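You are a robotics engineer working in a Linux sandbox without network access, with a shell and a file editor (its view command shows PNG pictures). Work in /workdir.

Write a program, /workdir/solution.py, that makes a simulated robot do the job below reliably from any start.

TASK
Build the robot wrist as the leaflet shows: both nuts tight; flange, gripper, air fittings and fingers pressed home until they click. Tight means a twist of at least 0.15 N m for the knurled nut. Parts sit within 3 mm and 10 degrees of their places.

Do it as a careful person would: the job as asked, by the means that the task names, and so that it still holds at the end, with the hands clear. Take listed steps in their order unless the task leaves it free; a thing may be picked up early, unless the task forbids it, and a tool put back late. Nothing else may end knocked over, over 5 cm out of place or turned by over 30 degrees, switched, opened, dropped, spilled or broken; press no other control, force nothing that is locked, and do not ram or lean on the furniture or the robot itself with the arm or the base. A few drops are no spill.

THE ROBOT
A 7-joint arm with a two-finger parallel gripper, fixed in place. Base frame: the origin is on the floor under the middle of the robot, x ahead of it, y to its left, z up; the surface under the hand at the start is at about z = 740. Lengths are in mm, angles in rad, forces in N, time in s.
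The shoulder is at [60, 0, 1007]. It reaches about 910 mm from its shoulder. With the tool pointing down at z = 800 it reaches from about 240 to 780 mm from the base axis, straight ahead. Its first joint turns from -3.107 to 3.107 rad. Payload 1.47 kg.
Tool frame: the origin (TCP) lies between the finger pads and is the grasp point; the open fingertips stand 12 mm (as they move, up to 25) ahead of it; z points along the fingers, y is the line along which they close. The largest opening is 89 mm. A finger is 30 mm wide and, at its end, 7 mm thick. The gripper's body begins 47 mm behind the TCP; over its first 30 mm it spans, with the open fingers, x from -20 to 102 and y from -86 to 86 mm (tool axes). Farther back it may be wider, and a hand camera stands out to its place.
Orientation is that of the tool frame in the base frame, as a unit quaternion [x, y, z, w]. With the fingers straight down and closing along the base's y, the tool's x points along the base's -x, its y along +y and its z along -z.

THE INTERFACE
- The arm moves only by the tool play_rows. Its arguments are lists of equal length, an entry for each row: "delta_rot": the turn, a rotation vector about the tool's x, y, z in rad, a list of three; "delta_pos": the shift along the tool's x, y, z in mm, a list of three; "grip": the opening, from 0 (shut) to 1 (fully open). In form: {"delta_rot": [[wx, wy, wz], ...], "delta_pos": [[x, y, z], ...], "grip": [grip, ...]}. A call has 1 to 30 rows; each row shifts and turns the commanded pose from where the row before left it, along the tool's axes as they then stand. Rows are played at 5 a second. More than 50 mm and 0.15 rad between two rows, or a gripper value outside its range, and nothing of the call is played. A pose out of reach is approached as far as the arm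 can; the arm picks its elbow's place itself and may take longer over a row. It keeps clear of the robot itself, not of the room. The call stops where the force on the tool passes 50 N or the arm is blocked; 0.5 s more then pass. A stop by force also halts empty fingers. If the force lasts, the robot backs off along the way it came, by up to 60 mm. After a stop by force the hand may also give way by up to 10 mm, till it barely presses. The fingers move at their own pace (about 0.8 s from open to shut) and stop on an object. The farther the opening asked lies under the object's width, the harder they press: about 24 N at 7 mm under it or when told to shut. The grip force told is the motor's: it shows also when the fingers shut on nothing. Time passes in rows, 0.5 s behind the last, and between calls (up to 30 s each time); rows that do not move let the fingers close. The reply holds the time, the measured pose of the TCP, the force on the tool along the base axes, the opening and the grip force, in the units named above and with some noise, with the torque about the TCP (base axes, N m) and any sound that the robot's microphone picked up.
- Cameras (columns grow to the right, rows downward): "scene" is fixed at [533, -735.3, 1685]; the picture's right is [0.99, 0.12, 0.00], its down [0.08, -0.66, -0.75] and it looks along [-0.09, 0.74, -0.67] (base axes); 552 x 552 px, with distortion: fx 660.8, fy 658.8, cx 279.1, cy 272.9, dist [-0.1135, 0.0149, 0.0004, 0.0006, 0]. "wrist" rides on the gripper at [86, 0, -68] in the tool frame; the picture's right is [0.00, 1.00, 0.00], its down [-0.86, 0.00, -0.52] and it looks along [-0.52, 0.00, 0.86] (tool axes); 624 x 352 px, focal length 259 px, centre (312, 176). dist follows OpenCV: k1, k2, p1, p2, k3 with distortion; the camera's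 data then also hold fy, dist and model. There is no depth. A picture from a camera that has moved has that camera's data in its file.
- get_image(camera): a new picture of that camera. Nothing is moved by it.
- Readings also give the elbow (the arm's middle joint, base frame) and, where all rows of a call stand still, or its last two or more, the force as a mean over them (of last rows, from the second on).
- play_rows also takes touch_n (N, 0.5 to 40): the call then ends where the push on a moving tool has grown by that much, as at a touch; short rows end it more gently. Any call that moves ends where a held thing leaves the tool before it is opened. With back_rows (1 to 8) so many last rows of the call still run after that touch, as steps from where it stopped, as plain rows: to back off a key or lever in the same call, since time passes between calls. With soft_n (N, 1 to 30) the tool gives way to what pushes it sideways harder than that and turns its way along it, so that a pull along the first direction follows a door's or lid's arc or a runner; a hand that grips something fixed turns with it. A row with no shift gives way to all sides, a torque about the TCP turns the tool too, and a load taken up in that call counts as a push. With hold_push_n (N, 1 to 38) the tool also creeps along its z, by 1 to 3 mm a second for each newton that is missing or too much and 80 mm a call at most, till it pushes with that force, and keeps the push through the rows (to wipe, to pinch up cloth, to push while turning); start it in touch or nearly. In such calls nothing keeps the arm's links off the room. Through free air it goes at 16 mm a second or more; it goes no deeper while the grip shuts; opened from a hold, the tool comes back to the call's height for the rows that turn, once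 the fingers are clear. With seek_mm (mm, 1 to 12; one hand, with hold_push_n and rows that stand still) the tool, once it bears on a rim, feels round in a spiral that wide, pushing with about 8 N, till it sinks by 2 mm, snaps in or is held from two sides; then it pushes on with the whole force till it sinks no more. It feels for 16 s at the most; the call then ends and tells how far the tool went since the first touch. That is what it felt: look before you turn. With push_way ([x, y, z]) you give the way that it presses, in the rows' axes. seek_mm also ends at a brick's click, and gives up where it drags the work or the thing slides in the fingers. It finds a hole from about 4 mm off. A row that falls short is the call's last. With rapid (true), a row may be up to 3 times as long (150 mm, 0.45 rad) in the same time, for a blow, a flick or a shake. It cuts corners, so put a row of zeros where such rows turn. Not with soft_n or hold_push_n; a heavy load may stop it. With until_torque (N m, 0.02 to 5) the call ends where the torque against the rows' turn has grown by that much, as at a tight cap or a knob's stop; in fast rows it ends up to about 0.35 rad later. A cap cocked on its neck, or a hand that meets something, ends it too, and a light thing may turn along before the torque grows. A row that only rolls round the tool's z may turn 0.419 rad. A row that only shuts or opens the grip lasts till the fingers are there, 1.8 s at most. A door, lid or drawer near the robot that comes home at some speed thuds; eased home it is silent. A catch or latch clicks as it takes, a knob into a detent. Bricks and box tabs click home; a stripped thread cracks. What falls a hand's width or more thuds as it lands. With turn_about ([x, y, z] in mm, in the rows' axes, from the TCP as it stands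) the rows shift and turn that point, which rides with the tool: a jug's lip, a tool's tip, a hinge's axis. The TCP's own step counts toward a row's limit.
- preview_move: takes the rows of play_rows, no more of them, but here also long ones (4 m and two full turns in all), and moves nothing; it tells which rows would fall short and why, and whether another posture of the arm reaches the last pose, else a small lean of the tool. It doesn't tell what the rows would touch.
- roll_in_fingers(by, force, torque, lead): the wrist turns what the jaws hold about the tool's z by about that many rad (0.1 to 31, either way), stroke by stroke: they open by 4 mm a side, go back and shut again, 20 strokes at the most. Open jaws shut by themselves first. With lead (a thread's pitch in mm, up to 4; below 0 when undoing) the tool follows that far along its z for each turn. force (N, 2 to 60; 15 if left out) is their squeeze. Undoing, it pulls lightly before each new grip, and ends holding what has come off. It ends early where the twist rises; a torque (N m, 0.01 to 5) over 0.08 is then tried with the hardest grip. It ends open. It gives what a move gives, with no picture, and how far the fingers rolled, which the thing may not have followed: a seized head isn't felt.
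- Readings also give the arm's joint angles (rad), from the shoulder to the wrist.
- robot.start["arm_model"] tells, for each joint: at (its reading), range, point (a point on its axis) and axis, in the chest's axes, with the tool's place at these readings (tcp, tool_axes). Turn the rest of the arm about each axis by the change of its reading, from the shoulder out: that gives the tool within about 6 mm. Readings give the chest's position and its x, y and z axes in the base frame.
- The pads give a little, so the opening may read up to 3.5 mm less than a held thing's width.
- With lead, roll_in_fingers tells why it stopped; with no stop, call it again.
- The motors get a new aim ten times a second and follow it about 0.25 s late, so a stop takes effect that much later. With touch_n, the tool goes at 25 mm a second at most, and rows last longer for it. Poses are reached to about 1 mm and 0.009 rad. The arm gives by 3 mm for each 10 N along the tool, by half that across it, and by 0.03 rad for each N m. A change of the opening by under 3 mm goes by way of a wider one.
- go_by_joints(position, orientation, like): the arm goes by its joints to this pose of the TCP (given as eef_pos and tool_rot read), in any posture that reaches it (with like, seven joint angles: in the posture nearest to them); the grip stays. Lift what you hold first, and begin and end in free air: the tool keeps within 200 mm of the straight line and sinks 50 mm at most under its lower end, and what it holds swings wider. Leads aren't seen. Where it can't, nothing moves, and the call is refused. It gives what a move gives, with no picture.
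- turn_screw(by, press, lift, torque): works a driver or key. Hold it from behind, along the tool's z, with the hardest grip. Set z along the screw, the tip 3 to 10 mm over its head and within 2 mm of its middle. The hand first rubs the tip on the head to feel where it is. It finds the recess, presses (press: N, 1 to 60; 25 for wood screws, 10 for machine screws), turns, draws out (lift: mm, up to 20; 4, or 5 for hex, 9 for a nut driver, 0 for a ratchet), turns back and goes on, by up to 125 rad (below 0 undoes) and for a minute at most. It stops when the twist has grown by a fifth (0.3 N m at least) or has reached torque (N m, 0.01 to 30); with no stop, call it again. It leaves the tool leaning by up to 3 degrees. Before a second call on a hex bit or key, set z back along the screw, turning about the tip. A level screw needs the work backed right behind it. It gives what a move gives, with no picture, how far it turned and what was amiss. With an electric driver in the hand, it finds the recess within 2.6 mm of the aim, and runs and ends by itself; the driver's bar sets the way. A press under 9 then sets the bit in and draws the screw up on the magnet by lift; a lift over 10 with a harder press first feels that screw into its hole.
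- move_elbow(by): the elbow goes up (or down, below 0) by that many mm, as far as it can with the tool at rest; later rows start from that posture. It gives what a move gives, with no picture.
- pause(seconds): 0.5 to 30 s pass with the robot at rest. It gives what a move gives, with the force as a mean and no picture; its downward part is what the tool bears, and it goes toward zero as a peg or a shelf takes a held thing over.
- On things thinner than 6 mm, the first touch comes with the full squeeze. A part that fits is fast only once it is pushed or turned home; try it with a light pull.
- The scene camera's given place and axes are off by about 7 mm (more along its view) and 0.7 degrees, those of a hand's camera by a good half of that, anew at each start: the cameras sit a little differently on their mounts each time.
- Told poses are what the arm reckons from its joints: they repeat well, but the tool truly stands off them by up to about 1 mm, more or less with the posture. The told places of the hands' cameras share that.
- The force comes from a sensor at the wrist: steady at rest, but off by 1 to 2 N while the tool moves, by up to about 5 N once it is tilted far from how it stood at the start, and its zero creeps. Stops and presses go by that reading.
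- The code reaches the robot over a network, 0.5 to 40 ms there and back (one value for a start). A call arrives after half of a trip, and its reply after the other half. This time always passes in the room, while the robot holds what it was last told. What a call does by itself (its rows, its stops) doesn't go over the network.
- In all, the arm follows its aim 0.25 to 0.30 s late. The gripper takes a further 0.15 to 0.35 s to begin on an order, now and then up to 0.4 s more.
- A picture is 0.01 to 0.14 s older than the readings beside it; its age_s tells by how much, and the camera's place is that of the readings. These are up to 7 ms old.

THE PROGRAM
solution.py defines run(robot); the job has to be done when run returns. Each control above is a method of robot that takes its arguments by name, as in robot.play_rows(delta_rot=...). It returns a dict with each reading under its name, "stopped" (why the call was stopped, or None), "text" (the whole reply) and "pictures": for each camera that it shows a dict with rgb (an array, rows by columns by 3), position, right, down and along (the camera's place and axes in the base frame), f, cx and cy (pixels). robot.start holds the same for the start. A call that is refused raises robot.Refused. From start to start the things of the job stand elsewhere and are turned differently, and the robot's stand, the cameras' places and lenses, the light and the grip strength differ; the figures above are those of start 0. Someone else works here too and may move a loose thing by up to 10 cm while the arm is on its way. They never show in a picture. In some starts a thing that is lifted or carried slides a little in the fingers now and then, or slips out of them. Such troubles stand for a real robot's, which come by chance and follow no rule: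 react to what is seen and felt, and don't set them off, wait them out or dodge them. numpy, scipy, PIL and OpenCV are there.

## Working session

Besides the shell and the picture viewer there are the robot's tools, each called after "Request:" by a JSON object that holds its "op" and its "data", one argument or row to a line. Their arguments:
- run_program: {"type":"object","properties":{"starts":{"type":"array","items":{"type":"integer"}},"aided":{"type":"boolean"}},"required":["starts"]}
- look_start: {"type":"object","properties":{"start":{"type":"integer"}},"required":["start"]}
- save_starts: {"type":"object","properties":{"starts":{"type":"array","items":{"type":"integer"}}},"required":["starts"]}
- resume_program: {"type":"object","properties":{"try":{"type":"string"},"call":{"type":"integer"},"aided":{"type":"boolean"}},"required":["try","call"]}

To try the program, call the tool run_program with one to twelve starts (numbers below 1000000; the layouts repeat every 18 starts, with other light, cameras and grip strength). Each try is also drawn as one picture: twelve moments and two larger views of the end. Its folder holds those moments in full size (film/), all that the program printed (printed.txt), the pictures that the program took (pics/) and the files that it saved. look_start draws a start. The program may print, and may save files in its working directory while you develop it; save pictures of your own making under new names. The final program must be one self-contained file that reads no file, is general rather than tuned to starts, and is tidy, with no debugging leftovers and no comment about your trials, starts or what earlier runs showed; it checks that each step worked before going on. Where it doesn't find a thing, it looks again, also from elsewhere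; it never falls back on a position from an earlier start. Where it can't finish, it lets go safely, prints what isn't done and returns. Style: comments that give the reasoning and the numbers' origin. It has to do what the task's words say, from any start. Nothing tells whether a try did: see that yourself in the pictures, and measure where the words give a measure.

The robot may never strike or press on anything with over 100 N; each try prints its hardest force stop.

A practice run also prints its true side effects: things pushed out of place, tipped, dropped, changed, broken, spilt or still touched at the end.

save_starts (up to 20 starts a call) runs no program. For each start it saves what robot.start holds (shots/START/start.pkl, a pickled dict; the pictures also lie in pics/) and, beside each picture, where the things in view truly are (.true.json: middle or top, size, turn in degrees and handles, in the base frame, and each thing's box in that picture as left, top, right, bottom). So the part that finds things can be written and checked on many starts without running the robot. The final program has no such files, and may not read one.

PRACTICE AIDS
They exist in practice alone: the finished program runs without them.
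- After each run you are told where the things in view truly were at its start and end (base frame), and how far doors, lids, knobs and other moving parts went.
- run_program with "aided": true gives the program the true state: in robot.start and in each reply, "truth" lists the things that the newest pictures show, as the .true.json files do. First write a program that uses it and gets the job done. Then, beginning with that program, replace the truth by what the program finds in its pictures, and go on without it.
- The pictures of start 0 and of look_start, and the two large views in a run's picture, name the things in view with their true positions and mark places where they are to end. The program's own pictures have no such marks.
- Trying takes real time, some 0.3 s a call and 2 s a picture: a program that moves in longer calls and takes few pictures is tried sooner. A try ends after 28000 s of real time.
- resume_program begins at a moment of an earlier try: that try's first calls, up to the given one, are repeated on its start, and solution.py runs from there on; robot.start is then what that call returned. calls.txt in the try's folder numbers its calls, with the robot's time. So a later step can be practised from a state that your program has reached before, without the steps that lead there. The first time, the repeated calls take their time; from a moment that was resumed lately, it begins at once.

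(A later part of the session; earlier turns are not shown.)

```bash
cd /workdir && sed -n 330,620p src/70_job.py; cat dev_tail.py; cat tmp/e_fall.py; cat lg.sh
```

```text
    def free_place(self, stance, *grips):
        """The held part's pose on the nearest bare piece of table with room for the hand.

        The stance is the part's pose in axes whose x leads away from the robot. There must
        be room for the hand as it holds the part now, and in each of the other grips.
        """
        points, opening = self.obstacles(), min(OPEN, self.arm.opening + GAPES[0])

        def cost(T):
            bare = np.hypot(*(points[:, :2] - T[:2, 3]).T).min() - self.held.kind.radius
            return apart(T, self.arm.aim) / 10 + max(0, 45 - bare) + sum(
                awkwardness(shifted(T @ grip, z=10), 15, [opening], points) for grip in (self.grip,) + grips)

        best = min((place @ stance for place in free_places(self.table)), key=cost)
        if cost(best) == np.inf:
            raise Trouble("there is no room to set it down")
        return best

    def set_down(self, place):
        """Lowers the held part till it or a finger touches the table, and lets go of it."""
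        thing = self.held
        self.glide(shifted(place @ self.grip, z=SLIDE + 6))
        self.lower(place, 3)
        self.release(8)
        thing.pose, thing.ground = pose(*place[:2, 3], TABLE, yaw_of(place)), TABLE
        thing.moved = bool(KINDS[thing.name].falls)
        self.loose.append(thing)

    def stow(self):
        """Stands the held part on the table, or in its slot if it is the board."""
        thing = self.held
        if thing.kind is not KINDS["driver board"]:
            return self.set_down(self.free_place(pose(yaw=-yaw_of(self.grip))))
        points = self.obstacles()
        slot = min((self.holder.pose @ ON_HOLDER[thing.name] @ pose(yaw=yaw) for yaw in (0, np.pi)),
                   key=lambda T: awkwardness(T @ self.grip, 20, [self.arm.opening + 8], points))
        self.glide(shifted(slot @ self.grip, z=25))
        self.insert(slot, 6)
        self.release(8)
        thing.pose, self.on_holder[thing.name] = slot, inv(self.holder.pose) @ slot
        self.loose.append(thing)

    def turn_over(self, thing):
        """Takes a fallen part one step nearer to standing.

        One that stands on its head is tipped over. One that lies is first laid out with
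        its top end toward the robot, and then raised by a quarter turn of the hand.
        """
        kind, points = thing.kind, self.obstacles(but=thing)
        grips = [righting_grip(kind)] if kind.fall.pinch else []
        if grips and abs(roll_of(thing.pose @ grips[0])) < 25 * DEG and awkwardness(
                shifted(thing.pose @ grips[0], z=3), 30, [kind.width + GAPES[0]], points) < 12:
            self.take(thing, thing.pose @ grips[0])
            thing.kind, self.grip = KINDS[thing.name], inv(kind.stance) @ self.grip
            return self.stow()
        tool, room = self.choose_grip(thing)
        if not room:
            raise Trouble("there is no room to grip it where it has fallen")
        # Across its middle it may be wider than where it is pinched.
        self.take(thing, tool, most=np.ptp(apply(inv(tool), np.vstack(thing.solids()))[:, 1]))
        if grips:
            return self.set_down(self.free_place(pose(yaw=np.pi), *grips))
        tipped = pose(z=10) @ turn([0, lean_of(self.grip) - 55 * DEG, 0]) @ pose(yaw=-yaw_of(self.grip))
        self.set_down(self.free_place(tipped))

    def find(self, name):
        """A loose part of that name, standing upright."""
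        thing = next((thing for thing in self.loose if thing.name == name), None)
        if not thing:
            raise Trouble("it is not in sight")
        for _ in range(8):
            if thing.moved:
                self.examine(thing)
            if not thing.kind.fall:
                return thing
            self.turn_over(thing)
        raise Trouble("it won't stand up")

    # -- fitting

    def refind_frame(self, view):
        """The frame stands loose, so it is measured anew before each part goes in."""
        frame, hidden = self.frame, solids_of([self.in_hand()] + self.stack())
        found, share = locate(view, frame.kind, frame.pose, 0, hidden=hidden)
        if share < 0.6:
            found, share = locate(view, frame.kind, frame.pose, 10, 6 * DEG, hidden)
        log("   frame", inv(frame.pose) @ found, share)
        if share < 0.5:
            raise Trouble("the wrist frame is not where it was")
        frame.pose = found

    def put(self, place):
        """Brings the held part to its place and leaves it there. True if it was felt to sit."""
        arm, kind = self.arm, self.held.kind
        cost, tool = best_landing(kind, self.grip, self.frame.pose @ place, self.obstacles())
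        log("   landing", cost, roll_of(tool) / DEG)
        goal = inv(self.frame.pose) @ tool @ inv(self.grip)
        # The hand stops short, so that the camera sees the frame past what it holds.
        aside = pose(yaw=yaw_of(tool))[:2, :2] @ [-45, 65 if self.held.name in PLATES else 0]
        self.glide(self.aloft(shifted(tool, *aside)))
        self.refind_frame(self.look())
        self.offered, latched = True, arm.latched
        height = self.insert(self.frame.pose @ goal, kind.lead, short_of_seat(kind, self.grip))
        # Much more than 14 N would push the part up between the pads.
        if arm.latched < latched + kind.clicks:
            self.push(14)
        self.release()
        return arm.latched > latched if kind.clicks else abs(height) < SEATED

    def over(self, seat):
        """How high the held part is over a seat, if it has not slid in the fingers."""
        if not self.holding():
            raise Trouble("it has slipped out of the fingers")
        return self.in_hand().pose[2, 3] - seat[2, 3]

    def lower(self, seat, lead, short=0.0):
        """Lowers the part till it touches, slowly at the mouth and at the seat."""
        tool = seat @ self.grip
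        now, end, legs = self.arm.aim[2, 3] - tool[2, 3], short or -3, []
        for z, step in ((lead - 3, 1.2), (SLIDE, 4), (end, 1.2)):
            if end <= z < now:
                now = z
                legs.append((shifted(tool, z=z), step))
        self.arm.feel(TOUCH, *legs)
        log("   touch", self.in_hand().pose[:3, 3] - seat[:3, 3], self.arm.force)
        return self.over(seat)

    def push(self, force, **options):
        down = -self.arm.aim[2, :3]
        self.arm.play([self.arm.aim] * 5, hold_push_n=force, push_way=down.tolist(), **options)
        log("   push", force, options, self.arm.force, extra(self.arm.reply))

    def insert(self, seat, lead, short=0.0):
        """Feels the held part in at the mouth of its seat and on down; gives its height then.

        A part may have slid down in the fingers, so one that stops high may yet be home.
        It is in for sure once it clicks or is well below the mouth.
        """
        arm, kind = self.arm, self.held.kind
        latched = arm.latched
        # If it won't go in, it is tried again turned by what moves its key by 0.5 mm.
        for shift in (0, 0.5, -0.5) if kind.turns else (0, 0):
            aim = seat @ pose(yaw=shift / kind.key)
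            above = within_reach(shifted(aim @ self.grip, z=lead + SLIDE))
            level = max(arm.aim[2, 3], above[2, 3])
            arm.move(*(within_reach(at_height(T, level)) for T in (arm.aim, above)), above, step=20)
            height = self.lower(aim, lead, short)
            while height > short + SEATED and arm.latched == latched:
                self.push(8, seek_mm=2.5)
                part, before, height = self.in_hand().pose, height, self.over(seat)
                log("      now", part[:3, 3] - seat[:3, 3])
                if height > before - 1.5 or apart(part, seat) > 3:
                    break
                if height > short + SEATED and arm.latched == latched:
                    height = self.lower(at_height(part, seat[2, 3]), lead, short)
            if arm.latched > latched or height < lead - 3 and apart(self.in_hand().pose, seat) < 3:
                return height
        raise Trouble(f"it stops {height:.0f} mm over its seat")

    def looks_fitted(self, part):
        """Whether a picture from above shows the part, posed in the frame's axes, in place."""
        arm, thing = self.arm, Thing(part.name, self.frame.pose @ part.pose)
        self.built.append(part)
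        try:
            arm.move(self.aloft(arm.aim))
            arm.grip = OPEN
            arm.move(self.aloft(self.vantage(thing, arm.aim)))
            view = self.look()
            self.refind_frame(view)
        finally:
            self.built.pop()
        found, share = locate(view, part.kind, self.frame.pose @ part.pose, 2, 8 * DEG)
        off = inv(self.frame.pose @ part.pose) @ found
        log("   fitted", off, share, "latched", arm.latched)
        show(view, part.kind, found)
        if part.name in ("tool flange", "gripper body") and share > 0.5:
            part.pose = part.pose @ pose(yaw=yaw_of(off))
        return share > 0.4 and apart(off, pose()) < 3

    def press(self, part):
        """Presses on the part with the fingertips; gives how high over its seat it stands."""
        arm, kind = self.arm, part.kind
        seat, opening = self.frame.pose @ part.pose, min(14, 0.55 * kind.width) * kind.pierced
        points = self.obstacles()
        tools = [seat @ pointing_down(0, 0, kind.height + tip_length(opening), yaw)
                 for yaw in np.arange(0, 360, 180 if kind.turns else 30) * DEG]
        tool = min(tools, key=lambda T: (awkwardness(T, 20, [opening], points), abs(roll_of(T))))
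        arm.move(self.aloft(arm.aim))
        arm.grip = opening
        self.travel(shifted(tool, z=min(kind.lead, 25) + 6))
        clicks = sum(other.kind.clicks for other in self.built + [part])
        if arm.feel(TOUCH, (shifted(tool, z=-4), 1.5)):
            for force in (12, 25):
                if arm.latched < clicks or force < 20 and arm.tool[2, 3] > tool[2, 3] + SEATED:
                    self.push(force)
        log("   pressed", arm.tool[:3, 3] - tool[:3, 3], arm.latched)
        height = arm.tool[2, 3] - tool[2, 3]
        arm.move(shifted(arm.aim, z=12))
        return max(height, SEATED) if arm.latched < clicks and height > -SEATED else height

    def tighten(self):
        """Screws the last nut down till the twist rises, and feels that it is on the plate."""
        arm, nut = self.arm, self.built.pop()
        try:
            for _ in range(3):
                thing = Thing(nut.name, self.frame.pose @ nut.pose)
                grip = pointing_down(0, 0, 3 + tip_length(nut.kind.width), 0)
                self.come_down(best_landing(nut.kind, grip, thing.pose, self.obstacles())[1],
                               thing, nut.kind.width)
                tight = self.roll()
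                nut.pose[2, 3] = 96
                height = self.press(nut)
                if tight and abs(height) < 1:
                    return
                nut.pose[2, 3] += np.clip(height, 0, THREAD)
            raise Trouble("it doesn't come tight on the plate")
        finally:
            self.built.append(nut)

    def roll(self):
        """Turns the nut between the fingers. True once it resists with the twist asked for."""
        arm, axis = self.arm, self.arm.aim.copy()
        # Six turns take three calls.
        for _ in range(4):
            stopped = arm.call("roll_in_fingers", by=31, force=15, torque=TIGHT, lead=1.0) or ""
            arm.grip = arm.opening
            log("   roll", arm.reply["t"], arm.tool[:3, 3] - axis[:3, 3], arm.opening, extra(arm.reply))
            slipped = re.search(r"at about ([\d.]+) N m", stopped)
            if "torque asked" in stopped or slipped and float(slipped[1]) > 0.17:
                return True
            arm.move(pointing_down(*axis[:2, 3], arm.aim[2, 3], yaw_of(arm.aim)))
        return False

    # -- one step after the other

    def add(self, name, x, y, z):
        """Fits a part, or finishes fitting one that was left at its seat."""
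        part = Thing(name, pose(yaw=self.twist) @ pose(x, y, z))
        if not self.charted:
            self.survey()
        thing = None if self.offered else self.find(name)
        for _ in range(3):
            if thing:
                self.fetch(thing, self.frame.pose @ part.pose, self.offered)
                felt = self.put(part.pose)
                if self.looks_fitted(part) and felt:
                    break
            height, seat = self.press(part), self.frame.pose @ part.pose
            if abs(height) < SEATED:
                break
            self.offered = height > 0
            thing = (Thing(name, shifted(seat, z=height), ground=seat[2, 3] + part.kind.sunk)
                     if self.offered else self.find(name))
        else:
            raise Trouble("it doesn't go home")
        self.offered, self.bumps, self.refuted = False, [], []
        self.built.append(part)
        if name in ("tool flange", "gripper body"):
            self.twist = yaw_of(part.pose)

    def let_go(self):
        """Sets down what the hand still holds, and opens the fingers."""
        if self.holding():
            self.offered = False
            self.stow()
        else:
            self.release(8)

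    def persist(self, name, action, *arguments):
        """Does something; if that goes wrong, lets go, looks round and tries again."""
        for attempt in range(ATTEMPTS):
            try:
                if attempt:
                    self.let_go()
                return action(*arguments)
            except Trouble as why:
                print(f"{name}: {why}")
                log("TROUBLE", name, why, self.arm.tool, self.arm.reply["t"])
                self.charted = False
        raise Trouble(f"the {name} could not be fitted")

    def step(self, name, *place):
        self.persist(name, self.add, name, *place)
        if name == "knurled nut":
            if SKIP_NUTS: return  # dev
            self.persist(name, self.tighten)



# ===== development tail =====
import pickle as _pk, os as _os, time as _time, traceback as _tb, copy as _copy
np.set_printoptions(precision=2,suppress=True,linewidth=200)
def _fmt(a):
    if isinstance(a,np.ndarray) and a.shape==(4,4):
        return '<%.2f %.2f %.2f | %.1f %.1f %.1f>'%(*a[:3,3],*(rotvec_of(a)/DEG))
    if isinstance(a,(float,np.floating)): return '%.2f'%a
    return str(a)
_LOG=['log.txt']
def log(*a): print(*[_fmt(x) for x in a],file=open(_LOG[0],'a'))
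_STD={'stopped','text','t','eef_pos','tool_rot','force','ft_torque','opening','grasp_force','joint angles','elbow','chest position','chest axes','truth','pictures',"joints allow a turn about the tool's z of",'mean force'}
def extra(r): return {k:(v[:70] if isinstance(v,str) else v) for k,v in r.items() if k not in _STD or (k=='stopped' and v) if not k.startswith('stopped in')}
_shown=[]
def show(view,kind,T):
    uv=view.project(apply(T,view.edges(kind,T)[:,:3])); c=(uv.min(0)+uv.max(0))/2; r=np.ptp(uv,axis=0).max()/2+14; s=80/r
    im=cv2.warpAffine(view.rgb[:,:,::-1],np.array([[s,0,80-s*c[0]],[0,s,80-s*c[1]]]),(160,160),flags=cv2.INTER_CUBIC)
    im=(255*(im/255.)**.7).astype(np.uint8)
    for q in ((uv-c)*s+80)[::2]: cv2.circle(im,(int(q[0]*16),int(q[1]*16)),10,(255,0,255),-1,cv2.LINE_AA,4)
    cv2.putText(im,str(_R[0].n if _R else ''),(2,12),0,.4,(0,255,255))
    _shown.append(im); ims=_shown+[im*0]*(-len(_shown)%12)
    cv2.imwrite('shown.png',np.vstack([np.hstack(ims[i:i+12]) for i in range(0,len(ims),12)]))
def log_stock(job,chart,name=None):
    im=np.dstack([60*chart.top+150*chart.taken()]*3).astype(np.uint8); im[(chart.top>0)&~np.any([l.open for l in chart.layers],0)]=(80,0,0)
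    for f in job.loose+job.strays+[job.frame,job.holder,job.rest,job.leaflet]:
        if not f: continue
        for s in f.solids()[:2]: cv2.polylines(im,[cv2.convexHull(chart.cell(s).round().astype(np.int32))],1,(255,0,255) if f in job.strays else (0,0,255))
        cv2.putText(im,'%s%.0f'%(f.name.split()[0][:2]+f.name.split()[-1][0],getattr(f,'share',0)*100),tuple(chart.cell(f.pose[:3,3]).astype(int)+[4,-4]),0,.33,(0,255,0))
    job.chart_im=im
    if _R: cv2.imwrite('chart%d.png'%job.sweeps,im)
    miss=[s[0] for s in STEPS[len(job.built):]]
    for t in job.loose: miss.remove(t.name)
    job.miss=miss
    log('STOCK missing',miss,'strays',[t.name for t in job.strays],'moved',[(t.name,KINDS[t.name].stances.index(t.kind),t.pose[:2,3].round()) for t in job.loose if t.moved],'least %.2f'%min([getattr(t,'share',1) for t in job.loose]+[1]),'cpu %.0f'%_time.process_time())
def draw_thing(view,thing,size=160):
    P=[view.project(s) for s in thing.solids()]; uv=np.vstack(P); c=(uv.min(0)+uv.max(0))/2; r=np.ptp(uv,axis=0).max()/2+14; s=size/2/r
    im=cv2.warpAffine(view.rgb[:,:,::-1],np.array([[s,0,size/2-s*c[0]],[0,s,size/2-s*c[1]]]),(size,size),flags=cv2.INTER_CUBIC)
    im=(255*(im/255.)**.7).astype(np.uint8)
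    for p in P: cv2.polylines(im,[np.int32(cv2.convexHull(np.float32((p-c)*s+size/2))*16)],1,(255,0,255),1,cv2.LINE_AA,4)
    return im
def log_examined(job,thing,views,matches,found):
    log('   examined',thing.name,'stance',KINDS[thing.name].stances.index(found.kind),found.pose,'moved',apart(found.pose,thing.pose),['%.0f/%.2f'%m[:2] for m in matches])
    tr=[t for t in getattr(job.arm.robot,'last_truth',[]) if np.hypot(*(np.array(t['centre'][:2])-found.pose[:2,3]))<30]
    for t in tr: log('      true',t['name'],apply(inv(found.pose),t['centre']),'yaw',t['yaw'],'tilt',t['tilt'])
    if not _R: return
    _pk.dump(dict(views=[{k:v for k,v in vars(w).items() if k!='tones'} for w in views],name=thing.name,spot=thing.pose,others=solids_of(job.others(but=thing)),truth=tr),open('exam%04d.pkl'%_R[0].n,'wb'))
    for v in views:
        im=draw_thing(v,found); cv2.putText(im,'E%d'%_R[0].n,(2,12),0,.4,(0,255,255)); _shown.append(im)
    ims=_shown+[im*0]*(-len(_shown)%12)
    cv2.imwrite('shown.png',np.vstack([np.hstack(ims[i:i+12]) for i in range(0,len(ims),12)]))
_R=[]; SKIP_NUTS=False
class _Robot:
    def __init__(s,robot,n=0): s.r=robot; s.n=n; s.Refused=robot.Refused; s.start=robot.start; s.last_truth=[]; _R[:]=[s]
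    def __getattr__(s,name):
        def f(**k):
            s.n+=1; d=getattr(s.r,name)(**k)
            if 'truth' in d: s.last_truth=d['truth']
            if d.get('heard'): log('      [heard %d]'%s.n,d['heard'])
            if d.get('stopped') and 'touch_n' not in k and 'hold_push_n' not in k and name!='roll_in_fingers': log('      [stopped %d]'%s.n,d['stopped'])
            return d
        return f
def _save(job,k):
    ids={}
    def enc(b):
        if isinstance(b,Thing): return ('T',id(b),b.name,b.pose,KINDS[b.name].stances.index(b.kind),b.ground,b.moved,b.examined)
        if isinstance(b,list) and b and isinstance(b[0],Thing): return ('L',[enc(t) for t in b])
        return ('B',vars(b)) if isinstance(b,Table) else ('V',b)
    d={a:enc(b) for a,b in vars(job).items() if a not in('arm','views','chart_im')}
    _pk.dump(dict(n=job.arm.robot.n,k=k,job=d,arm={a:b for a,b in vars(job.arm).items() if a not in('robot','reply')},reply={a:b for a,b in job.arm.reply.items() if a!='pictures'}),open('state%02d.pkl'%k,'wb'))
def _load(robot,path):
    s=_pk.load(open(path,'rb')); r=_Robot(robot,s['n']); r.start=s['reply']; job=Job(r); ids={}
    def dec(e):
        if e[0]=='T' and len(e)==2: return Thing(*e[1])
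        if e[0]=='T': return ids.setdefault(e[1],Thing(e[2],e[3],KINDS[e[2]].stances[e[4] or 0],*e[5:]))
        return [dec(x) if x[0]=='T' else Thing(*x) for x in e[1]] if e[0]=='L' else Table(**e[1]) if e[0]=='B' else e[1]
    for a,e in s['job'].items(): setattr(job,a,dec(e))
    vars(job.arm).update(s['arm']); job.surveyed=job.frame is not None
    return job,s['k']
def _truth(job,name):
    out=[]
    for t in job.arm.robot.last_truth:
        p=apply(inv(job.frame.pose),t['centre'])
        if t['name']==name and np.hypot(*p[:2])<80: out.append(p.round(1).tolist()+[round(wrap(t['yaw']-yaw_of(job.frame.pose)/DEG,360)),t['tilt']])
    return out
def run(robot):
    job,k0=_load(robot,RESUME) if RESUME else (Job(_Robot(robot)),0)
    try:
        if LAST<0: job.survey(); _save(job,0); return
        for k in range(k0,min(len(STEPS),LAST+1)):
            _save(job,k); log('STEP',k,STEPS[k][0],'call',job.arm.robot.n,'t',job.arm.reply['t'])
            job.step(*STEPS[k])
            if job.arm.robot.last_truth: log('   truth',_truth(job,STEPS[k][0]))
        _save(job,k+1); log('END latched',job.arm.latched,'t',job.arm.reply['t'])
    except Exception:
        log('FAILED',_tb.format_exc())
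SETS={}
def run(robot):
    job=Job(_Robot(robot)); job.persist('s',job.survey)
    key=int(round(job.frame.pose[0,3]/20))
    sets=[['air fitting','output shaft','knurled nut','long spacer'],['gripper finger','driver board','shaft coupling','air fitting'],['stepper motor','short spacer','output shaft','gripper finger']]
    names=sets[{24:0,33:1,26:2}.get(key,1) if PICKSET is None else PICKSET]
    if abs(job.frame.pose[1,3]-314)<15: names=['knurled nut','air fitting','driver board','long spacer']
    log('SET',names)
    def topple(name):
        if not job.charted: job.survey()
        thing=job.find(name); log('TOPPLE',name,job.arm.robot.n)
        tool=job.choose_grip(thing)[0]; job.inspect(thing,tool,True); tool=job.choose_grip(thing)[0]
        g=inv(thing.pose)@tool
        if name in('knurled nut','stepper motor','short spacer','shaft coupling') and abs(lean_of(g))<.01:
            t2=thing.pose@grip_on(thing,yaw_of(g),-20*DEG)
            if awkwardness(t2,15,[thing.kind.width+8],job.obstacles(but=thing))<20: tool=t2
        job.take(thing,tool,min(thing.kind.width,thing.kind.length or 99)); job.on_holder.pop(name,None)
        tipped=pose(z=thing.kind.radius+3)@turn([0,lean_of(job.grip)-58*DEG,0])@pose(yaw=-yaw_of(job.grip))
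        job.set_down(job.free_place(tipped)); job.rise()
    def right(name):
        if not job.charted: job.survey()
        job.loose.sort(key=lambda t:not(t.moved or t.kind.fall))
        log('RIGHT',name,job.arm.robot.n,job.arm.reply['t']); thing=job.find(name)
        job.inspect(thing,job.choose_grip(thing)[0],True); log('UP',name,job.arm.reply['t'])
    try:
        for name in names: job.persist(name,topple,name)
        job.charted=False; _save(job,1)
        for k,name in enumerate(names):
            try: job.persist(name,right,name)
            except Trouble as e: log('GAVE UP',e)
            _save(job,2+k)
        job.rise()
    except Exception: log('FAILED',_tb.format_exc())
PICKSET=None; ATTEMPTS=3
#!/bin/bash
grep -vE "large|leaflet <|settled" $1/log.txt | sed -E 's/ \[\[.*//; s/\| -?0\.0 -?0\.0 /| /g; s/ -?0\.00 \|/ |/g; s/^ +/ /' | cut -c1-${2:-170}
```

```bash
cd /workdir && ls runs | tr '\n' ' '; echo; grep -H -B3 "TROUBLE.*slipped" runs/02*/log.txt | grep -E "route|TROUBLE|heard" | cut -c1-200 | head -60; grep -E "^STEP|END" runs/022_start1/log.txt | awk '{print $1,$2,$3,$4,$NF}' | tr '\n' ';'
```

```text
002_start0 004_start0 005_start0 006_start0 007_start0 008_start0 009_start0 010_start0 011_start0 012_start0 013_start0 014_start0 015_start0 016_start0 016_start1 016_start2 016_start3 016_start4 016_start5 016_start6 016_start7 016_start8 017_start0 017_start10 017_start11 017_start12 017_start13 017_start14 017_start15 017_start16 017_start17 017_start9 018_start0 018_start14 018_start16 018_start9 019_start0 019_start14 019_start16 019_start9 020_start1 020_start2 020_start3 020_start4 020_start5 020_start6 020_start7 020_start8 021_start6 022_start1 022_start3 022_start6 022_start8 023_start19 023_start21 023_start24 023_start26 
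STEP 0 stepper motor 0.00;STEP 1 driver board 125.80;STEP 2 long spacer 161.80;STEP 3 long spacer 196.70;STEP 4 motor plate 228.40;STEP 5 shaft coupling 260.10;STEP 6 output shaft 302.80;STEP 7 short spacer 333.50;STEP 8 short spacer 370.40;STEP 9 bearing plate 403.70;STEP 10 ball bearing 433.90;STEP 11 knurled nut 475.30;STEP 12 knurled nut 508.80;STEP 13 tool flange 535.90;STEP 14 gripper body 568.70;STEP 15 air fitting 604.80;STEP 16 air fitting 635.00;STEP 17 gripper finger 666.30;STEP 18 gripper finger 697.40;END latched 6 t 727.00;
```

```bash
cd /workdir && grep -h "roll" runs/01*/log.txt | grep -v "grip:" | cut -c1-220 | head -20; grep -h REFUSED runs/*/log.txt | cut -c1-250 | head
```

```text
   roll 725.90 [-0.04 -0.28] 2.07 32.60 {'fingers rolled': 18.85, 'strokes': 7}
   roll 796.20 [ 0.26 -0.08] -0.23 32.60 {'fingers rolled': 18.85, 'strokes': 7}
   roll 861.80 [ 0.06 -0.48] -0.23 33.30 {'stopped': 'it turns too hard, or the strokes slip, at about 0.24 N m', 'fingers rolled': 7.505, 'strokes': 7}
   roll 939.10 [-0.04 -0.68] -1.23 33.70 {'fingers rolled': 11.694, 'strokes': 8}
   roll 954.80 [ 0.56 -1.08] -1.33 32.60 {'stopped': 'the twist at the wrist rose to the torque asked for', 'fingers rolled': 0.908, 'strokes': 2}
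   roll 1043.00 [-0.39 -0.09] 4.37 32.60 {'fingers rolled': 18.326, 'strokes': 7}
   roll 1104.20 [-0.89 -0.49] 2.77 32.60 {'fingers rolled': 15.708, 'strokes': 6}
   roll 1148.00 [-0.29  0.01] 1.97 32.60 {'stopped': 'the twist at the wrist rose to the torque asked for', 'fingers rolled': 4.049, 'strokes': 5}
   roll 1188.70 [-0.59  0.01] 1.77 32.60 {'stopped': 'the twist at the wrist rose to the torque asked for', 'fingers rolled': 3.526, 'strokes': 5}
   roll 1260.60 [-0.89  0.11] -0.23 32.60 {'fingers rolled': 15.341, 'strokes': 7}
   roll 1304.30 [-0.19  0.31] -0.23 32.60 {'stopped': 'the twist at the wrist rose to the torque asked for', 'fingers rolled': 1.798, 'strokes': 6}
   roll 1370.20 [-0.69 -0.79] -0.83 32.60 {'fingers rolled': 8.168, 'strokes': 8}
   roll 1417.30 [-0.89  0.31] -1.03 33.70 {'stopped': 'the twist at the wrist rose to the torque asked for', 'fingers rolled': 4.625, 'strokes': 5}
   roll 1454.40 [-0.29  0.01] -1.13 32.60 {'stopped': 'the twist at the wrist rose to the torque asked for', 'fingers rolled': 1.972, 'strokes': 5}
   roll 1515.70 [-1.09  0.21] -1.83 32.60 {'stopped': 'the twist at the wrist rose to the torque asked for', 'fingers rolled': 6.842, 'strokes': 8}
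   roll 1556.60 [-0.79 -0.19] -3.63 33.70 {'stopped': 'the twist at the wrist rose to the torque asked for', 'fingers rolled': 4.695, 'strokes': 5}
   roll 1569.70 [-0.69 -1.29] -3.63 32.30 {'stopped': 'the twist at the wrist rose to the torque asked for', 'fingers rolled': 0.017, 'strokes': 2}
REFUSED <110.42 253.24 900.15 | -132.2 -87.9 -36.7> it found no way there; nothing moved
REFUSED <348.07 273.19 1050.97 | 102.9 42.7 -105.4> it found no way there; nothing moved
REFUSED <348.07 273.19 1050.97 | 102.9 42.7 -105.4> it found no way there; nothing moved
REFUSED <349.21 272.08 1050.98 | 103.0 42.5 -105.2> it found no way there; nothing moved
REFUSED <349.17 272.12 1050.98 | 103.0 42.5 -105.2> it found no way there; nothing moved
REFUSED <349.17 272.12 1050.98 | 103.0 42.5 -105.2> it found no way there; nothing moved
REFUSED <348.07 273.19 1050.97 | 102.9 42.7 -105.4> it found no way there; nothing moved
REFUSED <286.96 467.57 896.00 | 152.6 95.5 0.0> it found no way there; nothing moved
```

```bash
cd /workdir && grep -H -E "TROUBLE|heard.*thud" runs/01[89]*/log.txt runs/02[0-2]*/log.txt | cut -c6-190 | head -70; grep -l "roll [0-9]" runs/*/log.txt; grep -hE "roll [0-9]+\.[0-9]+ \[" runs/019*/log.txt runs/018*/log.txt runs/015*/log.txt | cut -c1-200
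```

```text
019_start0/log.txt:      [heard 236] thud
019_start0/log.txt:TROUBLE ball bearing the arm met something: the held thing left the tool; the commanded pose is now the measured one
019_start0/log.txt:TROUBLE ball bearing it is not where it was
019_start0/log.txt:TROUBLE ball bearing it is not where it was
019_start0/log.txt:TROUBLE ball bearing it is not where it was
019_start0/log.txt:TROUBLE ball bearing it is not in sight
019_start14/log.txt:TROUBLE ball bearing it stops 3 mm over its seat
019_start14/log.txt:TROUBLE ball bearing it is not in sight
019_start14/log.txt:TROUBLE ball bearing it is not in sight
019_start14/log.txt:TROUBLE ball bearing it is not in sight
019_start14/log.txt:TROUBLE ball bearing it is not in sight
019_start16/log.txt:      [heard 60] thud
019_start16/log.txt:TROUBLE stepper motor the arm met something: the held thing left the tool; the commanded pose is now the measured one
019_start16/log.txt:      [heard 61] thud
019_start16/log.txt:      [heard 62] thud
019_start16/log.txt:TROUBLE stepper motor it is not where it was
019_start16/log.txt:TROUBLE long spacer it is not in sight
019_start16/log.txt:TROUBLE long spacer it is not in sight
019_start16/log.txt:TROUBLE long spacer it is not in sight
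019_start16/log.txt:TROUBLE long spacer it is not in sight
019_start16/log.txt:TROUBLE long spacer it is not in sight
019_start9/log.txt:TROUBLE stepper motor the arm fell short of its aim
019_start9/log.txt:TROUBLE knurled nut the fingers shut to 0.0 mm
019_start9/log.txt:TROUBLE knurled nut it doesn't come tight
022_start3/log.txt:TROUBLE shaft coupling the fingers met something on their way down <417.50 210.60 780.40 | 166.1 69.4 0.0> 283.40
022_start3/log.txt:TROUBLE shaft coupling the fingers met something on their way down <417.10 210.80 780.50 | 166.0 69.7 0.0> 336.70
022_start3/log.txt:TROUBLE shaft coupling the fingers met something on their way down <417.40 210.80 780.50 | 165.9 69.8 0.0> 389.60
022_start3/log.txt:TROUBLE shaft coupling the fingers met something on their way down <416.90 210.70 780.50 | 166.1 69.4 0.0> 454.60
022_start3/log.txt:TROUBLE short spacer the arm stopped on its way: stopped in row 12: the held thing left the tool; the commanded pose is now the measured one <410.30 400.00 800.50 | 1
022_start3/log.txt:TROUBLE short spacer it is not where it was <242.00 461.90 948.80 | -79.2 -46.2 30.9> 671.90
022_start3/log.txt:TROUBLE short spacer it stops 44 mm over its seat <679.80 245.70 877.30 | -175.0 -42.0 -1.4> 765.30
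022_start3/log.txt:TROUBLE short spacer it is not where it was <355.30 385.60 887.90 | 80.1 44.5 32.5> 827.60
022_start3/log.txt:TROUBLE short spacer it is not where it was <242.00 462.50 948.60 | -78.9 -46.1 31.3> 874.80
022_start3/log.txt:TROUBLE short spacer it is not where it was <242.40 462.20 948.80 | -79.0 -46.0 30.8> 927.30
022_start3/log.txt:TROUBLE short spacer it stops 44 mm over its seat <682.40 251.50 877.60 | 174.2 44.2 -0.4> 1035.00
022_start6/log.txt:TROUBLE long spacer the arm stopped on its way: stopped in row 17: the held thing left the tool; the commanded pose is now the measured one <500.30 376.40 900.70 | -1
022_start6/log.txt:TROUBLE long spacer the arm stopped on its way: it fell short <406.90 317.10 989.40 | 144.2 12.5 -73.8> 309.40
022_start6/log.txt:TROUBLE long spacer the arm stopped on its way: it fell short <336.10 287.90 1046.70 | 108.6 45.4 -100.6> 357.20
022_start6/log.txt:TROUBLE long spacer the arm stopped on its way: it fell short <307.60 370.10 1029.60 | 131.0 53.9 -78.0> 409.40
022_start6/log.txt:TROUBLE long spacer the arm stopped on its way: it fell short <389.30 244.70 1038.60 | 118.6 49.2 -91.6> 457.30
022_start6/log.txt:TROUBLE long spacer the arm stopped on its way: it fell short <310.90 377.40 1027.50 | 133.8 55.0 -74.4> 507.20
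022_start6/log.txt:TROUBLE long spacer the arm stopped on its way: it fell short <392.30 241.90 1038.80 | 119.2 49.6 -91.3> 554.80
022_start8/log.txt:TROUBLE short spacer the arm stopped on its way: stopped in row 7: the held thing left the tool; the commanded pose is now the measured one <566.60 452.60 791.30 | -9
022_start8/log.txt:TROUBLE air fitting the arm stopped on its way: stopped in row 12: the held thing left the tool; the commanded pose is now the measured one <150.30 464.00 794.10 | -1
022_start8/log.txt:TROUBLE air fitting it stops 7 mm over its seat <535.90 305.00 915.20 | -174.7 -42.4 -0.7> 864.70
022_start8/log.txt:TROUBLE air fitting it stops 6 mm over its seat <534.60 304.00 915.10 | -167.8 -64.8 -0.2> 990.10
022_start8/log.txt:TROUBLE air fitting it stops 7 mm over its seat <533.50 305.50 915.50 | 174.6 42.8 0.4> 1115.40
022_start8/log.txt:TROUBLE air fitting it stops 6 mm over its seat <536.20 303.40 915.20 | -174.6 -43.4 0.2> 1239.40
022_start8/log.txt:TROUBLE air fitting it stops 7 mm over its seat <533.10 306.10 915.80 | 174.6 43.4 0.9> 1361.70
runs/019_start0/log.txt
runs/019_start14/log.txt
runs/019_start16/log.txt
runs/019_start9/log.txt
runs/022_start1/log.txt
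runs/022_start3/log.txt
runs/022_start6/log.txt
runs/022_start8/log.txt
runs/023_start19/log.txt
runs/023_start24/log.txt
runs/023_start26/log.txt
   roll 725.90 [-0.04 -0.28] 2.07 32.60 {'fingers rolled': 18.85, 'strokes': 7}
   roll 796.20 [ 0.26 -0.08] -0.23 32.60 {'fingers rolled': 18.85, 'strokes': 7}
   roll 861.80 [ 0.06 -0.48] -0.23 33.30 {'stopped': 'it turns too hard, or the strokes slip, at about 0.24 N m', 'fingers rolled': 7.505, 'strokes': 7}
   roll 939.10 [-0.04 -0.68] -1.23 33.70 {'fingers rolled': 11.694, 'strokes': 8}
   roll 954.80 [ 0.56 -1.08] -1.33 32.60 {'stopped': 'the twist at the wrist rose to the torque asked for', 'fingers rolled': 0.908, 'strokes': 2}
   roll 1043.00 [-0.39 -0.09] 4.37 32.60 {'fingers rolled': 18.326, 'strokes': 7}
   roll 1104.20 [-0.89 -0.49] 2.77 32.60 {'fingers rolled': 15.708, 'strokes': 6}
   roll 1148.00 [-0.29  0.01] 1.97 32.60 {'stopped': 'the twist at the wrist rose to the torque asked for', 'fingers rolled': 4.049, 'strokes': 5}
   roll 1188.70 [-0.59  0.01] 1.77 32.60 {'stopped': 'the twist at the wrist rose to the torque asked for', 'fingers rolled': 3.526, 'strokes': 5}
   roll 1260.60 [-0.89  0.11] -0.23 32.60 {'fingers rolled': 15.341, 'strokes': 7}
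   roll 1304.30 [-0.19  0.31] -0.23 32.60 {'stopped': 'the twist at the wrist rose to the torque asked for', 'fingers rolled': 1.798, 'strokes': 6}
   roll 1370.20 [-0.69 -0.79] -0.83 32.60 {'fingers rolled': 8.168, 'strokes': 8}
   roll 1417.30 [-0.89  0.31] -1.03 33.70 {'stopped': 'the twist at the wrist rose to the torque asked for', 'fingers rolled': 4.625, 'strokes': 5}
   roll 1454.40 [-0.29  0.01] -1.13 32.60 {'stopped': 'the twist at the wrist rose to the torque asked for', 'fingers rolled': 1.972, 'strokes': 5}
   roll 1515.70 [-1.09  0.21] -1.83 32.60 {'stopped': 'the twist at the wrist rose to the torque asked for', 'fingers rolled': 6.842, 'strokes': 8}
   roll 1556.60 [-0.79 -0.19] -3.63 33.70 {'stopped': 'the twist at the wrist rose to the torque asked for', 'fingers rolled': 4.695, 'strokes': 5}
   roll 1569.70 [-0.69 -1.29] -3.63 32.30 {'stopped': 'the twist at the wrist rose to the torque asked for', 'fingers rolled': 0.017, 'strokes': 2}grep: runs/015*/log.txt: No such file or directory
```

```bash
cd /workdir && ls runs/023_*/exam*.pkl | wc -l; grep -H -A1 "examined" runs/023_*/log.txt | cut -c10-200 | grep -v "^--" | head -70; ls tmp; cat sw.py | head -60
```

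```text
48
start19/log.txt:   examined air fitting stance 1 <64.19 492.14 740.00 | -0.0 -0.0 -90.0> moved 4.57 ['989/0.32', '1864/0.60', '1334/0.44']
start19/log.txt-   grip: lean 60.00 -0.00 roll -0.51 gape 16.00 room 11.49

start19/log.txt:   examined air fitting stance 0 <40.52 468.44 740.00 | 0.0 0.0 0.0> moved 1.70 ['2005/0.71', '1310/0.43', '1820/0.66']
start19/log.txt-   seen <0.28 -0.27 -0.00 | 0.0 0.0 -0.0> 0.76

start19/log.txt:   examined output shaft stance 1 <206.44 425.52 740.00 | -0.0 -0.0 -106.7> moved 2.68 ['2105/0.28', '3090/0.57']
start19/log.txt-      true output shaft [1.01 1.94 7.  ] yaw -15.00 tilt 101

start19/log.txt:   examined output shaft stance 1 <67.13 529.95 740.00 | 0.0 0.0 -88.9> moved 0.00 ['1981/0.33', '3374/0.61']
start19/log.txt-      true output shaft [0.97 0.85 7.  ] yaw 2.00 tilt 101

start19/log.txt:   examined output shaft stance 0 <199.78 416.00 740.00 | 0.0 0.0 90.0> moved 1.90 ['3416/0.73', '1621/0.33']
start19/log.txt-      true output shaft [ 0.   -1.22 19.  ] yaw -26.00 tilt 0

start19/log.txt:   examined knurled nut stance 0 <719.05 -46.15 740.00 | 0.0 0.0 0.0> moved 2.55 ['3980/0.67', '3423/0.58']
start19/log.txt-      true knurled nut [ 0.95 -1.85  7.  ] yaw -32.00 tilt 0

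start19/log.txt:   examined long spacer stance 1 <510.72 42.74 740.00 | 0.0 0.0 4.1> moved 1.34 ['3752/0.36', '6526/0.60']
start19/log.txt-      true long spacer [ 0.16 -1.76  9.  ] yaw 95.00 tilt 90

start19/log.txt:   examined long spacer stance 1 <559.62 19.91 740.00 | 0.0 0.0 4.1> moved 0.00 ['3843/0.31', '5577/0.53']
start19/log.txt-      true long spacer [ 0.25 -1.93  9.  ] yaw 92.00 tilt 90

start19/log.txt:   examined long spacer stance 1 <560.22 19.91 740.00 | 0.0 0.0 4.1> moved 0.60 ['3934/0.32', '5715/0.54']
start19/log.txt-      true long spacer [-0.28 -0.89  9.  ] yaw 92.00 tilt 90

start24/log.txt:   examined stepper motor stance 0 <411.88 489.85 740.00 | 0.0 0.0 -32.7> moved 1.34 ['19553/0.41', '18963/0.37', '19373/0.39', '19159/0.38']
start24/log.txt-      true stepper motor [-3.71 -6.96 21.  ] yaw -131.00 tilt 90

start24/log.txt:   examined stepper motor stance 0 <411.88 489.85 740.00 | 0.0 0.0 -32.7> moved 1.34 ['19255/0.40', '18641/0.37', '19014/0.38', '18800/0.37']
start24/log.txt-      true stepper motor [-3.71 -6.96 21.  ] yaw -131.00 tilt 90

start24/log.txt:   examined stepper motor stance 0 <411.88 489.85 740.00 | 0.0 0.0 -32.7> moved 1.34 ['19290/0.40', '18733/0.37', '19022/0.38', '18897/0.37']
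start24/log.txt-      true stepper motor [-3.71 -6.96 21.  ] yaw -131.00 tilt 90

start24/log.txt:   examined short spacer stance 1 <269.91 471.44 740.00 | 0.0 0.0 69.7> moved 0.60 ['3777/0.44', '4969/0.64']
start24/log.txt-      true short spacer [-0.38 -0.24  9.  ] yaw -23.00 tilt 90

start24/log.txt:   examined short spacer stance 1 <271.92 485.63 740.00 | -0.0 -0.0 -116.1> moved 1.20 ['3863/0.45', '5052/0.65']
start24/log.txt-      true short spacer [-0.37 -0.09  9.  ] yaw -24.00 tilt 90

start24/log.txt:   examined short spacer stance 0 <272.42 486.43 740.00 | 0.0 0.0 0.0> moved 0.85 ['4842/0.73', '3578/0.55']
start24/log.txt-      true short spacer [-0.42 -0.43 12.  ] yaw -18.00 tilt 0

start24/log.txt:   examined output shaft stance 1 <360.35 373.84 740.00 | -0.0 -0.0 -128.9> moved 0.60 ['1774/0.32', '3521/0.64']
start24/log.txt-      true output shaft [ 1.5  -0.52  7.  ] yaw -42.00 tilt 100

start24/log.txt:   examined output shaft stance 1 <353.55 367.54 740.00 | -0.0 -0.0 -128.9> moved 0.60 ['1792/0.33', '3534/0.64']
start24/log.txt-      true output shaft [ 0.76 -0.09  7.  ] yaw -43.00 tilt 100

start24/log.txt:   examined output shaft stance 1 <352.95 366.94 740.00 | -0.0 -0.0 -128.9> moved 0.60 ['1746/0.33', '3494/0.64']
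start24/log.txt-      true output shaft [ 0.54 -0.78  7.  ] yaw -43.00 tilt 100

start24/log.txt:   examined output shaft stance 1 <353.55 368.14 740.00 | -0.0 -0.0 -128.9> moved 0.85 ['1752/0.33', '3480/0.63']
start24/log.txt-      true output shaft [ 0.45 -0.34  7.  ] yaw -42.00 tilt 100

start24/log.txt:   examined output shaft stance 1 <353.55 367.54 740.00 | -0.0 -0.0 -128.9> moved 0.60 ['1771/0.33', '3490/0.63']
start24/log.txt-      true output shaft [ 0.76 -0.09  7.  ] yaw -42.00 tilt 100

start24/log.txt:   examined output shaft stance 1 <353.55 367.54 740.00 | -0.0 -0.0 -128.9> moved 0.60 ['1805/0.34', '3541/0.64']
start24/log.txt-      true output shaft [ 1.39 -0.87  7.  ] yaw -42.00 tilt 100

start24/log.txt:   examined output shaft stance 1 <353.55 366.94 740.00 | -0.0 -0.0 -128.9> moved 0.85 ['1788/0.34', '3514/0.64']
start24/log.txt-      true output shaft [ 0.29 -0.47  7.  ] yaw -42.00 tilt 100

start24/log.txt:   examined output shaft stance 1 <353.55 367.54 740.00 | -0.0 -0.0 -128.9> moved 0.60 ['1776/0.33', '3494/0.64']
start24/log.txt-      true output shaft [ 1.39 -0.87  7.  ] yaw -42.00 tilt 100

start24/log.txt:   examined output shaft stance 1 <352.79 367.26 740.00 | -0.0 -0.0 -128.9> moved 0.60 ['1985/0.38', '3631/0.65']
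a.png
b.png
cal.py
col.py
dbg1.py
e1.py
e2.py
e3.py
e4.py
e_fall.py
ex.py
fk.py
fm.py
k.py
k2.py
k3.py
m18.png
mount0.pkl
mounts.pkl
o1.txt
o2.txt
sc.py
sc0.png
sc1.png
sc2.png
sil.py
ts.log
wr0.png
wr1.png
x.py
import glob,json,pickle,cv2,numpy as np,types
def load_src(upto='99'):
    ns={}
    exec('\n'.join(open(f).read() for f in sorted(glob.glob('/workdir/src/*.py')) if f.split('/')[-1][:2]<=upto),ns)
    return ns
def view_of(ns,png,opening=0,mount=np.zeros(6)):
    j=json.load(open(png[:-4]+'.json')); j['rgb']=cv2.imread(png)[:,:,::-1].copy()
    C=np.eye(4); C[:3,:3]=np.array([j['right'],j['down'],j['along']]).T; C[:3,3]=j['position']
    M=np.eye(4); a=np.arcsin(.5176); M[:3,:3]=np.array([[0,1,0],[-np.cos(a),0,-np.sin(a)],[-np.sin(a),0,np.cos(a)]]).T; M[:3,3]=[86,0,-68]
    return ns['View'](j,types.SimpleNamespace(tool=C@np.linalg.inv(M),opening=opening),mount)
def sweep(ns,n):
    d=f'runs/016_start{n}' if 0<n<9 else f'runs/017_start{n}'
    return [view_of(ns,f) for f in sorted(glob.glob(d+'/pics/*_wrist.png'))[1:10]]
def truth(n):
    out={}
    L=[]
    for m in (n,n+18):
        for f in glob.glob(f'shots/{m}/pics/*.true.json'): L+=json.load(open(f))['things']
    for f in glob.glob(f'runs/017_start{n}/sweep.pkl'):
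        for v in pickle.load(open(f,'rb'))['views']: L+=v['truth']
    for t in L: out[t['name'],round(t['centre'][0]),round(t['centre'][1])]=t
    return list(out.values())
def pic_of(d):
    """call number -> picture file"""
    calls=[int(l.split()[0]) for l in open(d+'/calls.txt') if 'get_image' in l]
    pics=sorted(f for f in glob.glob(d+'/pics/*.png') if not f.split('/')[-1].startswith('000'))
    return dict(zip(calls,pics))
def rectify(ns,view,T,z,half,size=300):
    g=(np.arange(size)+.5)/size*2*half-half
    P=np.dstack([*np.meshgrid(g,-g),np.full((size,size),z)])
    return ns['sample'](view.rgb[:,:,::-1].copy(),view.project(ns['apply'](T,P)))
```

```bash
cd /workdir && grep -E "examined|true|seen|TROUBLE|RIGHT|UP|GAVE" runs/023_start2[16]/log.txt | cut -c10-190 | head -70; grep -hE "seen" runs/022_start*/log.txt runs/023*/log.txt | awk '{print $NF}' | sort -n | uniq -c | tr '\n' ' '; cat tmp/ex.py; python3 - <<'E'
import pickle,glob,cv2,numpy as np
ims=[]
for f in sorted(glob.glob('runs/023_start24/exam*.pkl'))[:1]+sorted(glob.glob('runs/023_start21/exam*.pkl'))[:1]:
    d=pickle.load(open(f,'rb')); print(f,d['name'])
    ims.append(np.hstack([v['rgb'][:,:,::-1] for v in d['views'][:3]]))
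cv2.imwrite('tmp/a.png',np.vstack(ims))
E
```

```text
start21/log.txt:   seen <-1.14 -0.72 -0.00 | 0.0 0.0 -4.8> 0.89
start21/log.txt:   seen <0.26 0.58 -0.00 | 0.0 0.0 -0.4> 0.63
start21/log.txt:TROUBLE driver board the arm stopped on its way: stopped in row 14: the held thing left the tool; the commanded pose is now the measured one <397.30 477.10 823.10 | 
start21/log.txt:TROUBLE driver board it is not in sight <870.50 -4.50 961.90 | -143.1 -59.2 -54.7> 154.90
start21/log.txt:TROUBLE driver board it is not in sight <254.10 484.60 967.60 | -150.3 -62.5 -41.9> 203.30
start26/log.txt:   seen <-1.50 -9.01 0.00 | 0.0 0.0 0.0> 0.00
start26/log.txt:TROUBLE knurled nut it doesn't stand where it stood <452.20 52.90 790.90 | -167.8 -64.8 -0.4> 89.70
start26/log.txt:   seen <-0.48 0.29 -0.00 | 0.0 0.0 0.0> 0.93
start26/log.txt:   seen <0.36 -1.50 -0.00 | 0.0 0.0 -0.0> 0.91
start26/log.txt:   seen <-5.59 6.06 -0.00 | 0.0 0.0 1.9> 0.44
start26/log.txt:TROUBLE driver board it doesn't stand where it stood <501.70 503.50 823.80 | 86.1 157.8 -0.2> 195.90
start26/log.txt:   seen <0.01 -0.18 -0.00 | 0.0 0.0 -0.6> 0.54
start26/log.txt:   seen <5.58 0.61 -0.00 | 0.0 0.0 -0.0> 0.10
start26/log.txt:TROUBLE long spacer it doesn't stand where it stood <286.60 466.80 855.30 | 152.4 95.5 0.2> 282.00
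start26/log.txt:   seen <0.03 0.24 -0.00 | 0.0 0.0 0.0> 0.96
start26/log.txt:RIGHT knurled nut 247 400.40
start26/log.txt:   examined knurled nut stance 0 <438.02 154.37 740.00 | 0.0 0.0 0.0> moved 0.00 ['4079/0.65', '3727/0.59']
start26/log.txt:      true knurled nut [-1.02  0.63  7.  ] yaw 32.00 tilt 0
start26/log.txt:   seen <0.60 0.29 0.00 | 0.0 0.0 -0.0> 0.95
start26/log.txt:UP knurled nut 445.70
start26/log.txt:RIGHT air fitting 259 445.70
start26/log.txt:   examined air fitting stance 1 <184.60 561.84 740.00 | -0.0 -0.0 -97.5> moved 0.00 ['1109/0.40', '1639/0.53', '1326/0.47']
start26/log.txt:   examined air fitting stance 0 <185.85 546.55 740.00 | 0.0 0.0 0.0> moved 1.34 ['2015/0.75', '1263/0.42', '1787/0.66']
start26/log.txt:   seen <-0.28 -0.09 -0.00 | 0.0 0.0 -0.0> 0.85
start26/log.txt:UP air fitting 498.10
start26/log.txt:RIGHT driver board 287 498.10
start26/log.txt:   examined driver board stance 2 <247.73 607.74 740.00 | 0.0 0.0 65.7> moved 1.90 ['6880/0.38', '12194/0.50', '13471/0.61']
start26/log.txt:      true driver board [-0.47  1.68  4.  ] yaw -24.00 tilt 90
start26/log.txt:TROUBLE driver board there is no room to set it down <247.70 608.50 765.00 | -151.2 -97.6 -0.2> 520.90
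start26/log.txt:RIGHT driver board 339 564.00
start26/log.txt:   examined driver board stance 2 <205.44 633.03 740.00 | -0.0 -0.0 -103.3> moved 0.85 ['5225/0.27', '9825/0.44', '11062/0.52']
start26/log.txt:      true driver board [ 0.36 -1.4   4.  ] yaw -13.00 tilt 90
start26/log.txt:   seen <1.34 -0.51 0.00 | 0.0 0.0 0.7> 0.74
start26/log.txt:UP driver board 639.20
start26/log.txt:RIGHT long spacer 361 639.20
start26/log.txt:   examined long spacer stance 1 <503.70 192.75 740.00 | 0.0 0.0 24.5> moved 1.90 ['4368/0.36', '6227/0.58']
start26/log.txt:      true long spacer [-2.35  1.35  9.  ] yaw -68.00 tilt 90
start26/log.txt:TROUBLE long spacer there is no room to set it down <503.50 193.20 765.70 | 175.7 38.7 0.0> 660.80
start26/log.txt:RIGHT long spacer 411 698.70
start26/log.txt:   examined long spacer stance 1 <520.48 197.50 740.00 | 0.0 0.0 24.5> moved 3.23 ['4290/0.33', '6224/0.57']
start26/log.txt:      true long spacer [-2.46  0.58  9.  ] yaw -67.00 tilt 90
start26/log.txt:TROUBLE long spacer there is no room to set it down <520.10 197.60 766.10 | -175.9 -38.3 -0.0> 736.60
start26/log.txt:RIGHT long spacer 461 777.20
start26/log.txt:   examined long spacer stance 1 <518.68 198.10 740.00 | 0.0 0.0 24.5> moved 2.16 ['4212/0.33', '6211/0.56']
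start26/log.txt:      true long spacer [-1.99 -0.3   9.  ] yaw -67.00 tilt 90
start26/log.txt:TROUBLE long spacer there is no room to set it down <518.30 198.70 765.90 | 175.8 38.1 0.0> 815.70
start26/log.txt:GAVE UP the long spacer could not be fitted
      5 0.00       1 0.10       1 0.28       1 0.44       1 0.53       2 0.54       1 0.56       3 0.57       1 0.60       1 0.61       1 0.62       2 0.63       1 0.64       1 0.65       1 0.68       1 0.70       1 0.71       1 0.72       3 0.74       1 0.75       1 0.76       1 0.79       3 0.81       3 0.82       1 0.83       3 0.84       3 0.85       2 0.86       4 0.87       3 0.88       6 0.89       2 0.90       1 0.91       2 0.92       3 0.93       1 0.94       3 0.95       7 0.96       3 0.97       3 0.98       3 0.99       9 1.00 import cv2,glob,numpy as np
def lvl(f):
    i=cv2.GaussianBlur(np.float32(cv2.imread(f)),(0,0),1); b,g,r=cv2.split(i)
    m=(np.log(g+12)-np.log(r+12)/2-np.log(b+12)/2>.06)&(g>70)
    return (int(np.median(g[m])) if m.mean()>.02 else -1, round(float((g>249).mean()),2), int(i.mean()))
for n in range(18):
    d=f'runs/016_start{n}' if 0<n<9 else f'runs/017_start{n}'
    F=sorted(glob.glob(d+'/pics/*_wrist.png'))[:10]
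    L=[lvl(f) for f in F]
    print(n,'start',L[0],'sweep G',[l[0] for l in L[1:]],'mean',[l[2] for l in L[1:]])
print([(n,)+lvl(f'shots/{n}/pics/'+sorted(x.split('/')[-1] for x in glob.glob(f'shots/{n}/pics/*wrist.png'))[0]) for n in list(range(18,36))+[52,70]])
runs/023_start24/exam0145.pkl stepper motor
```

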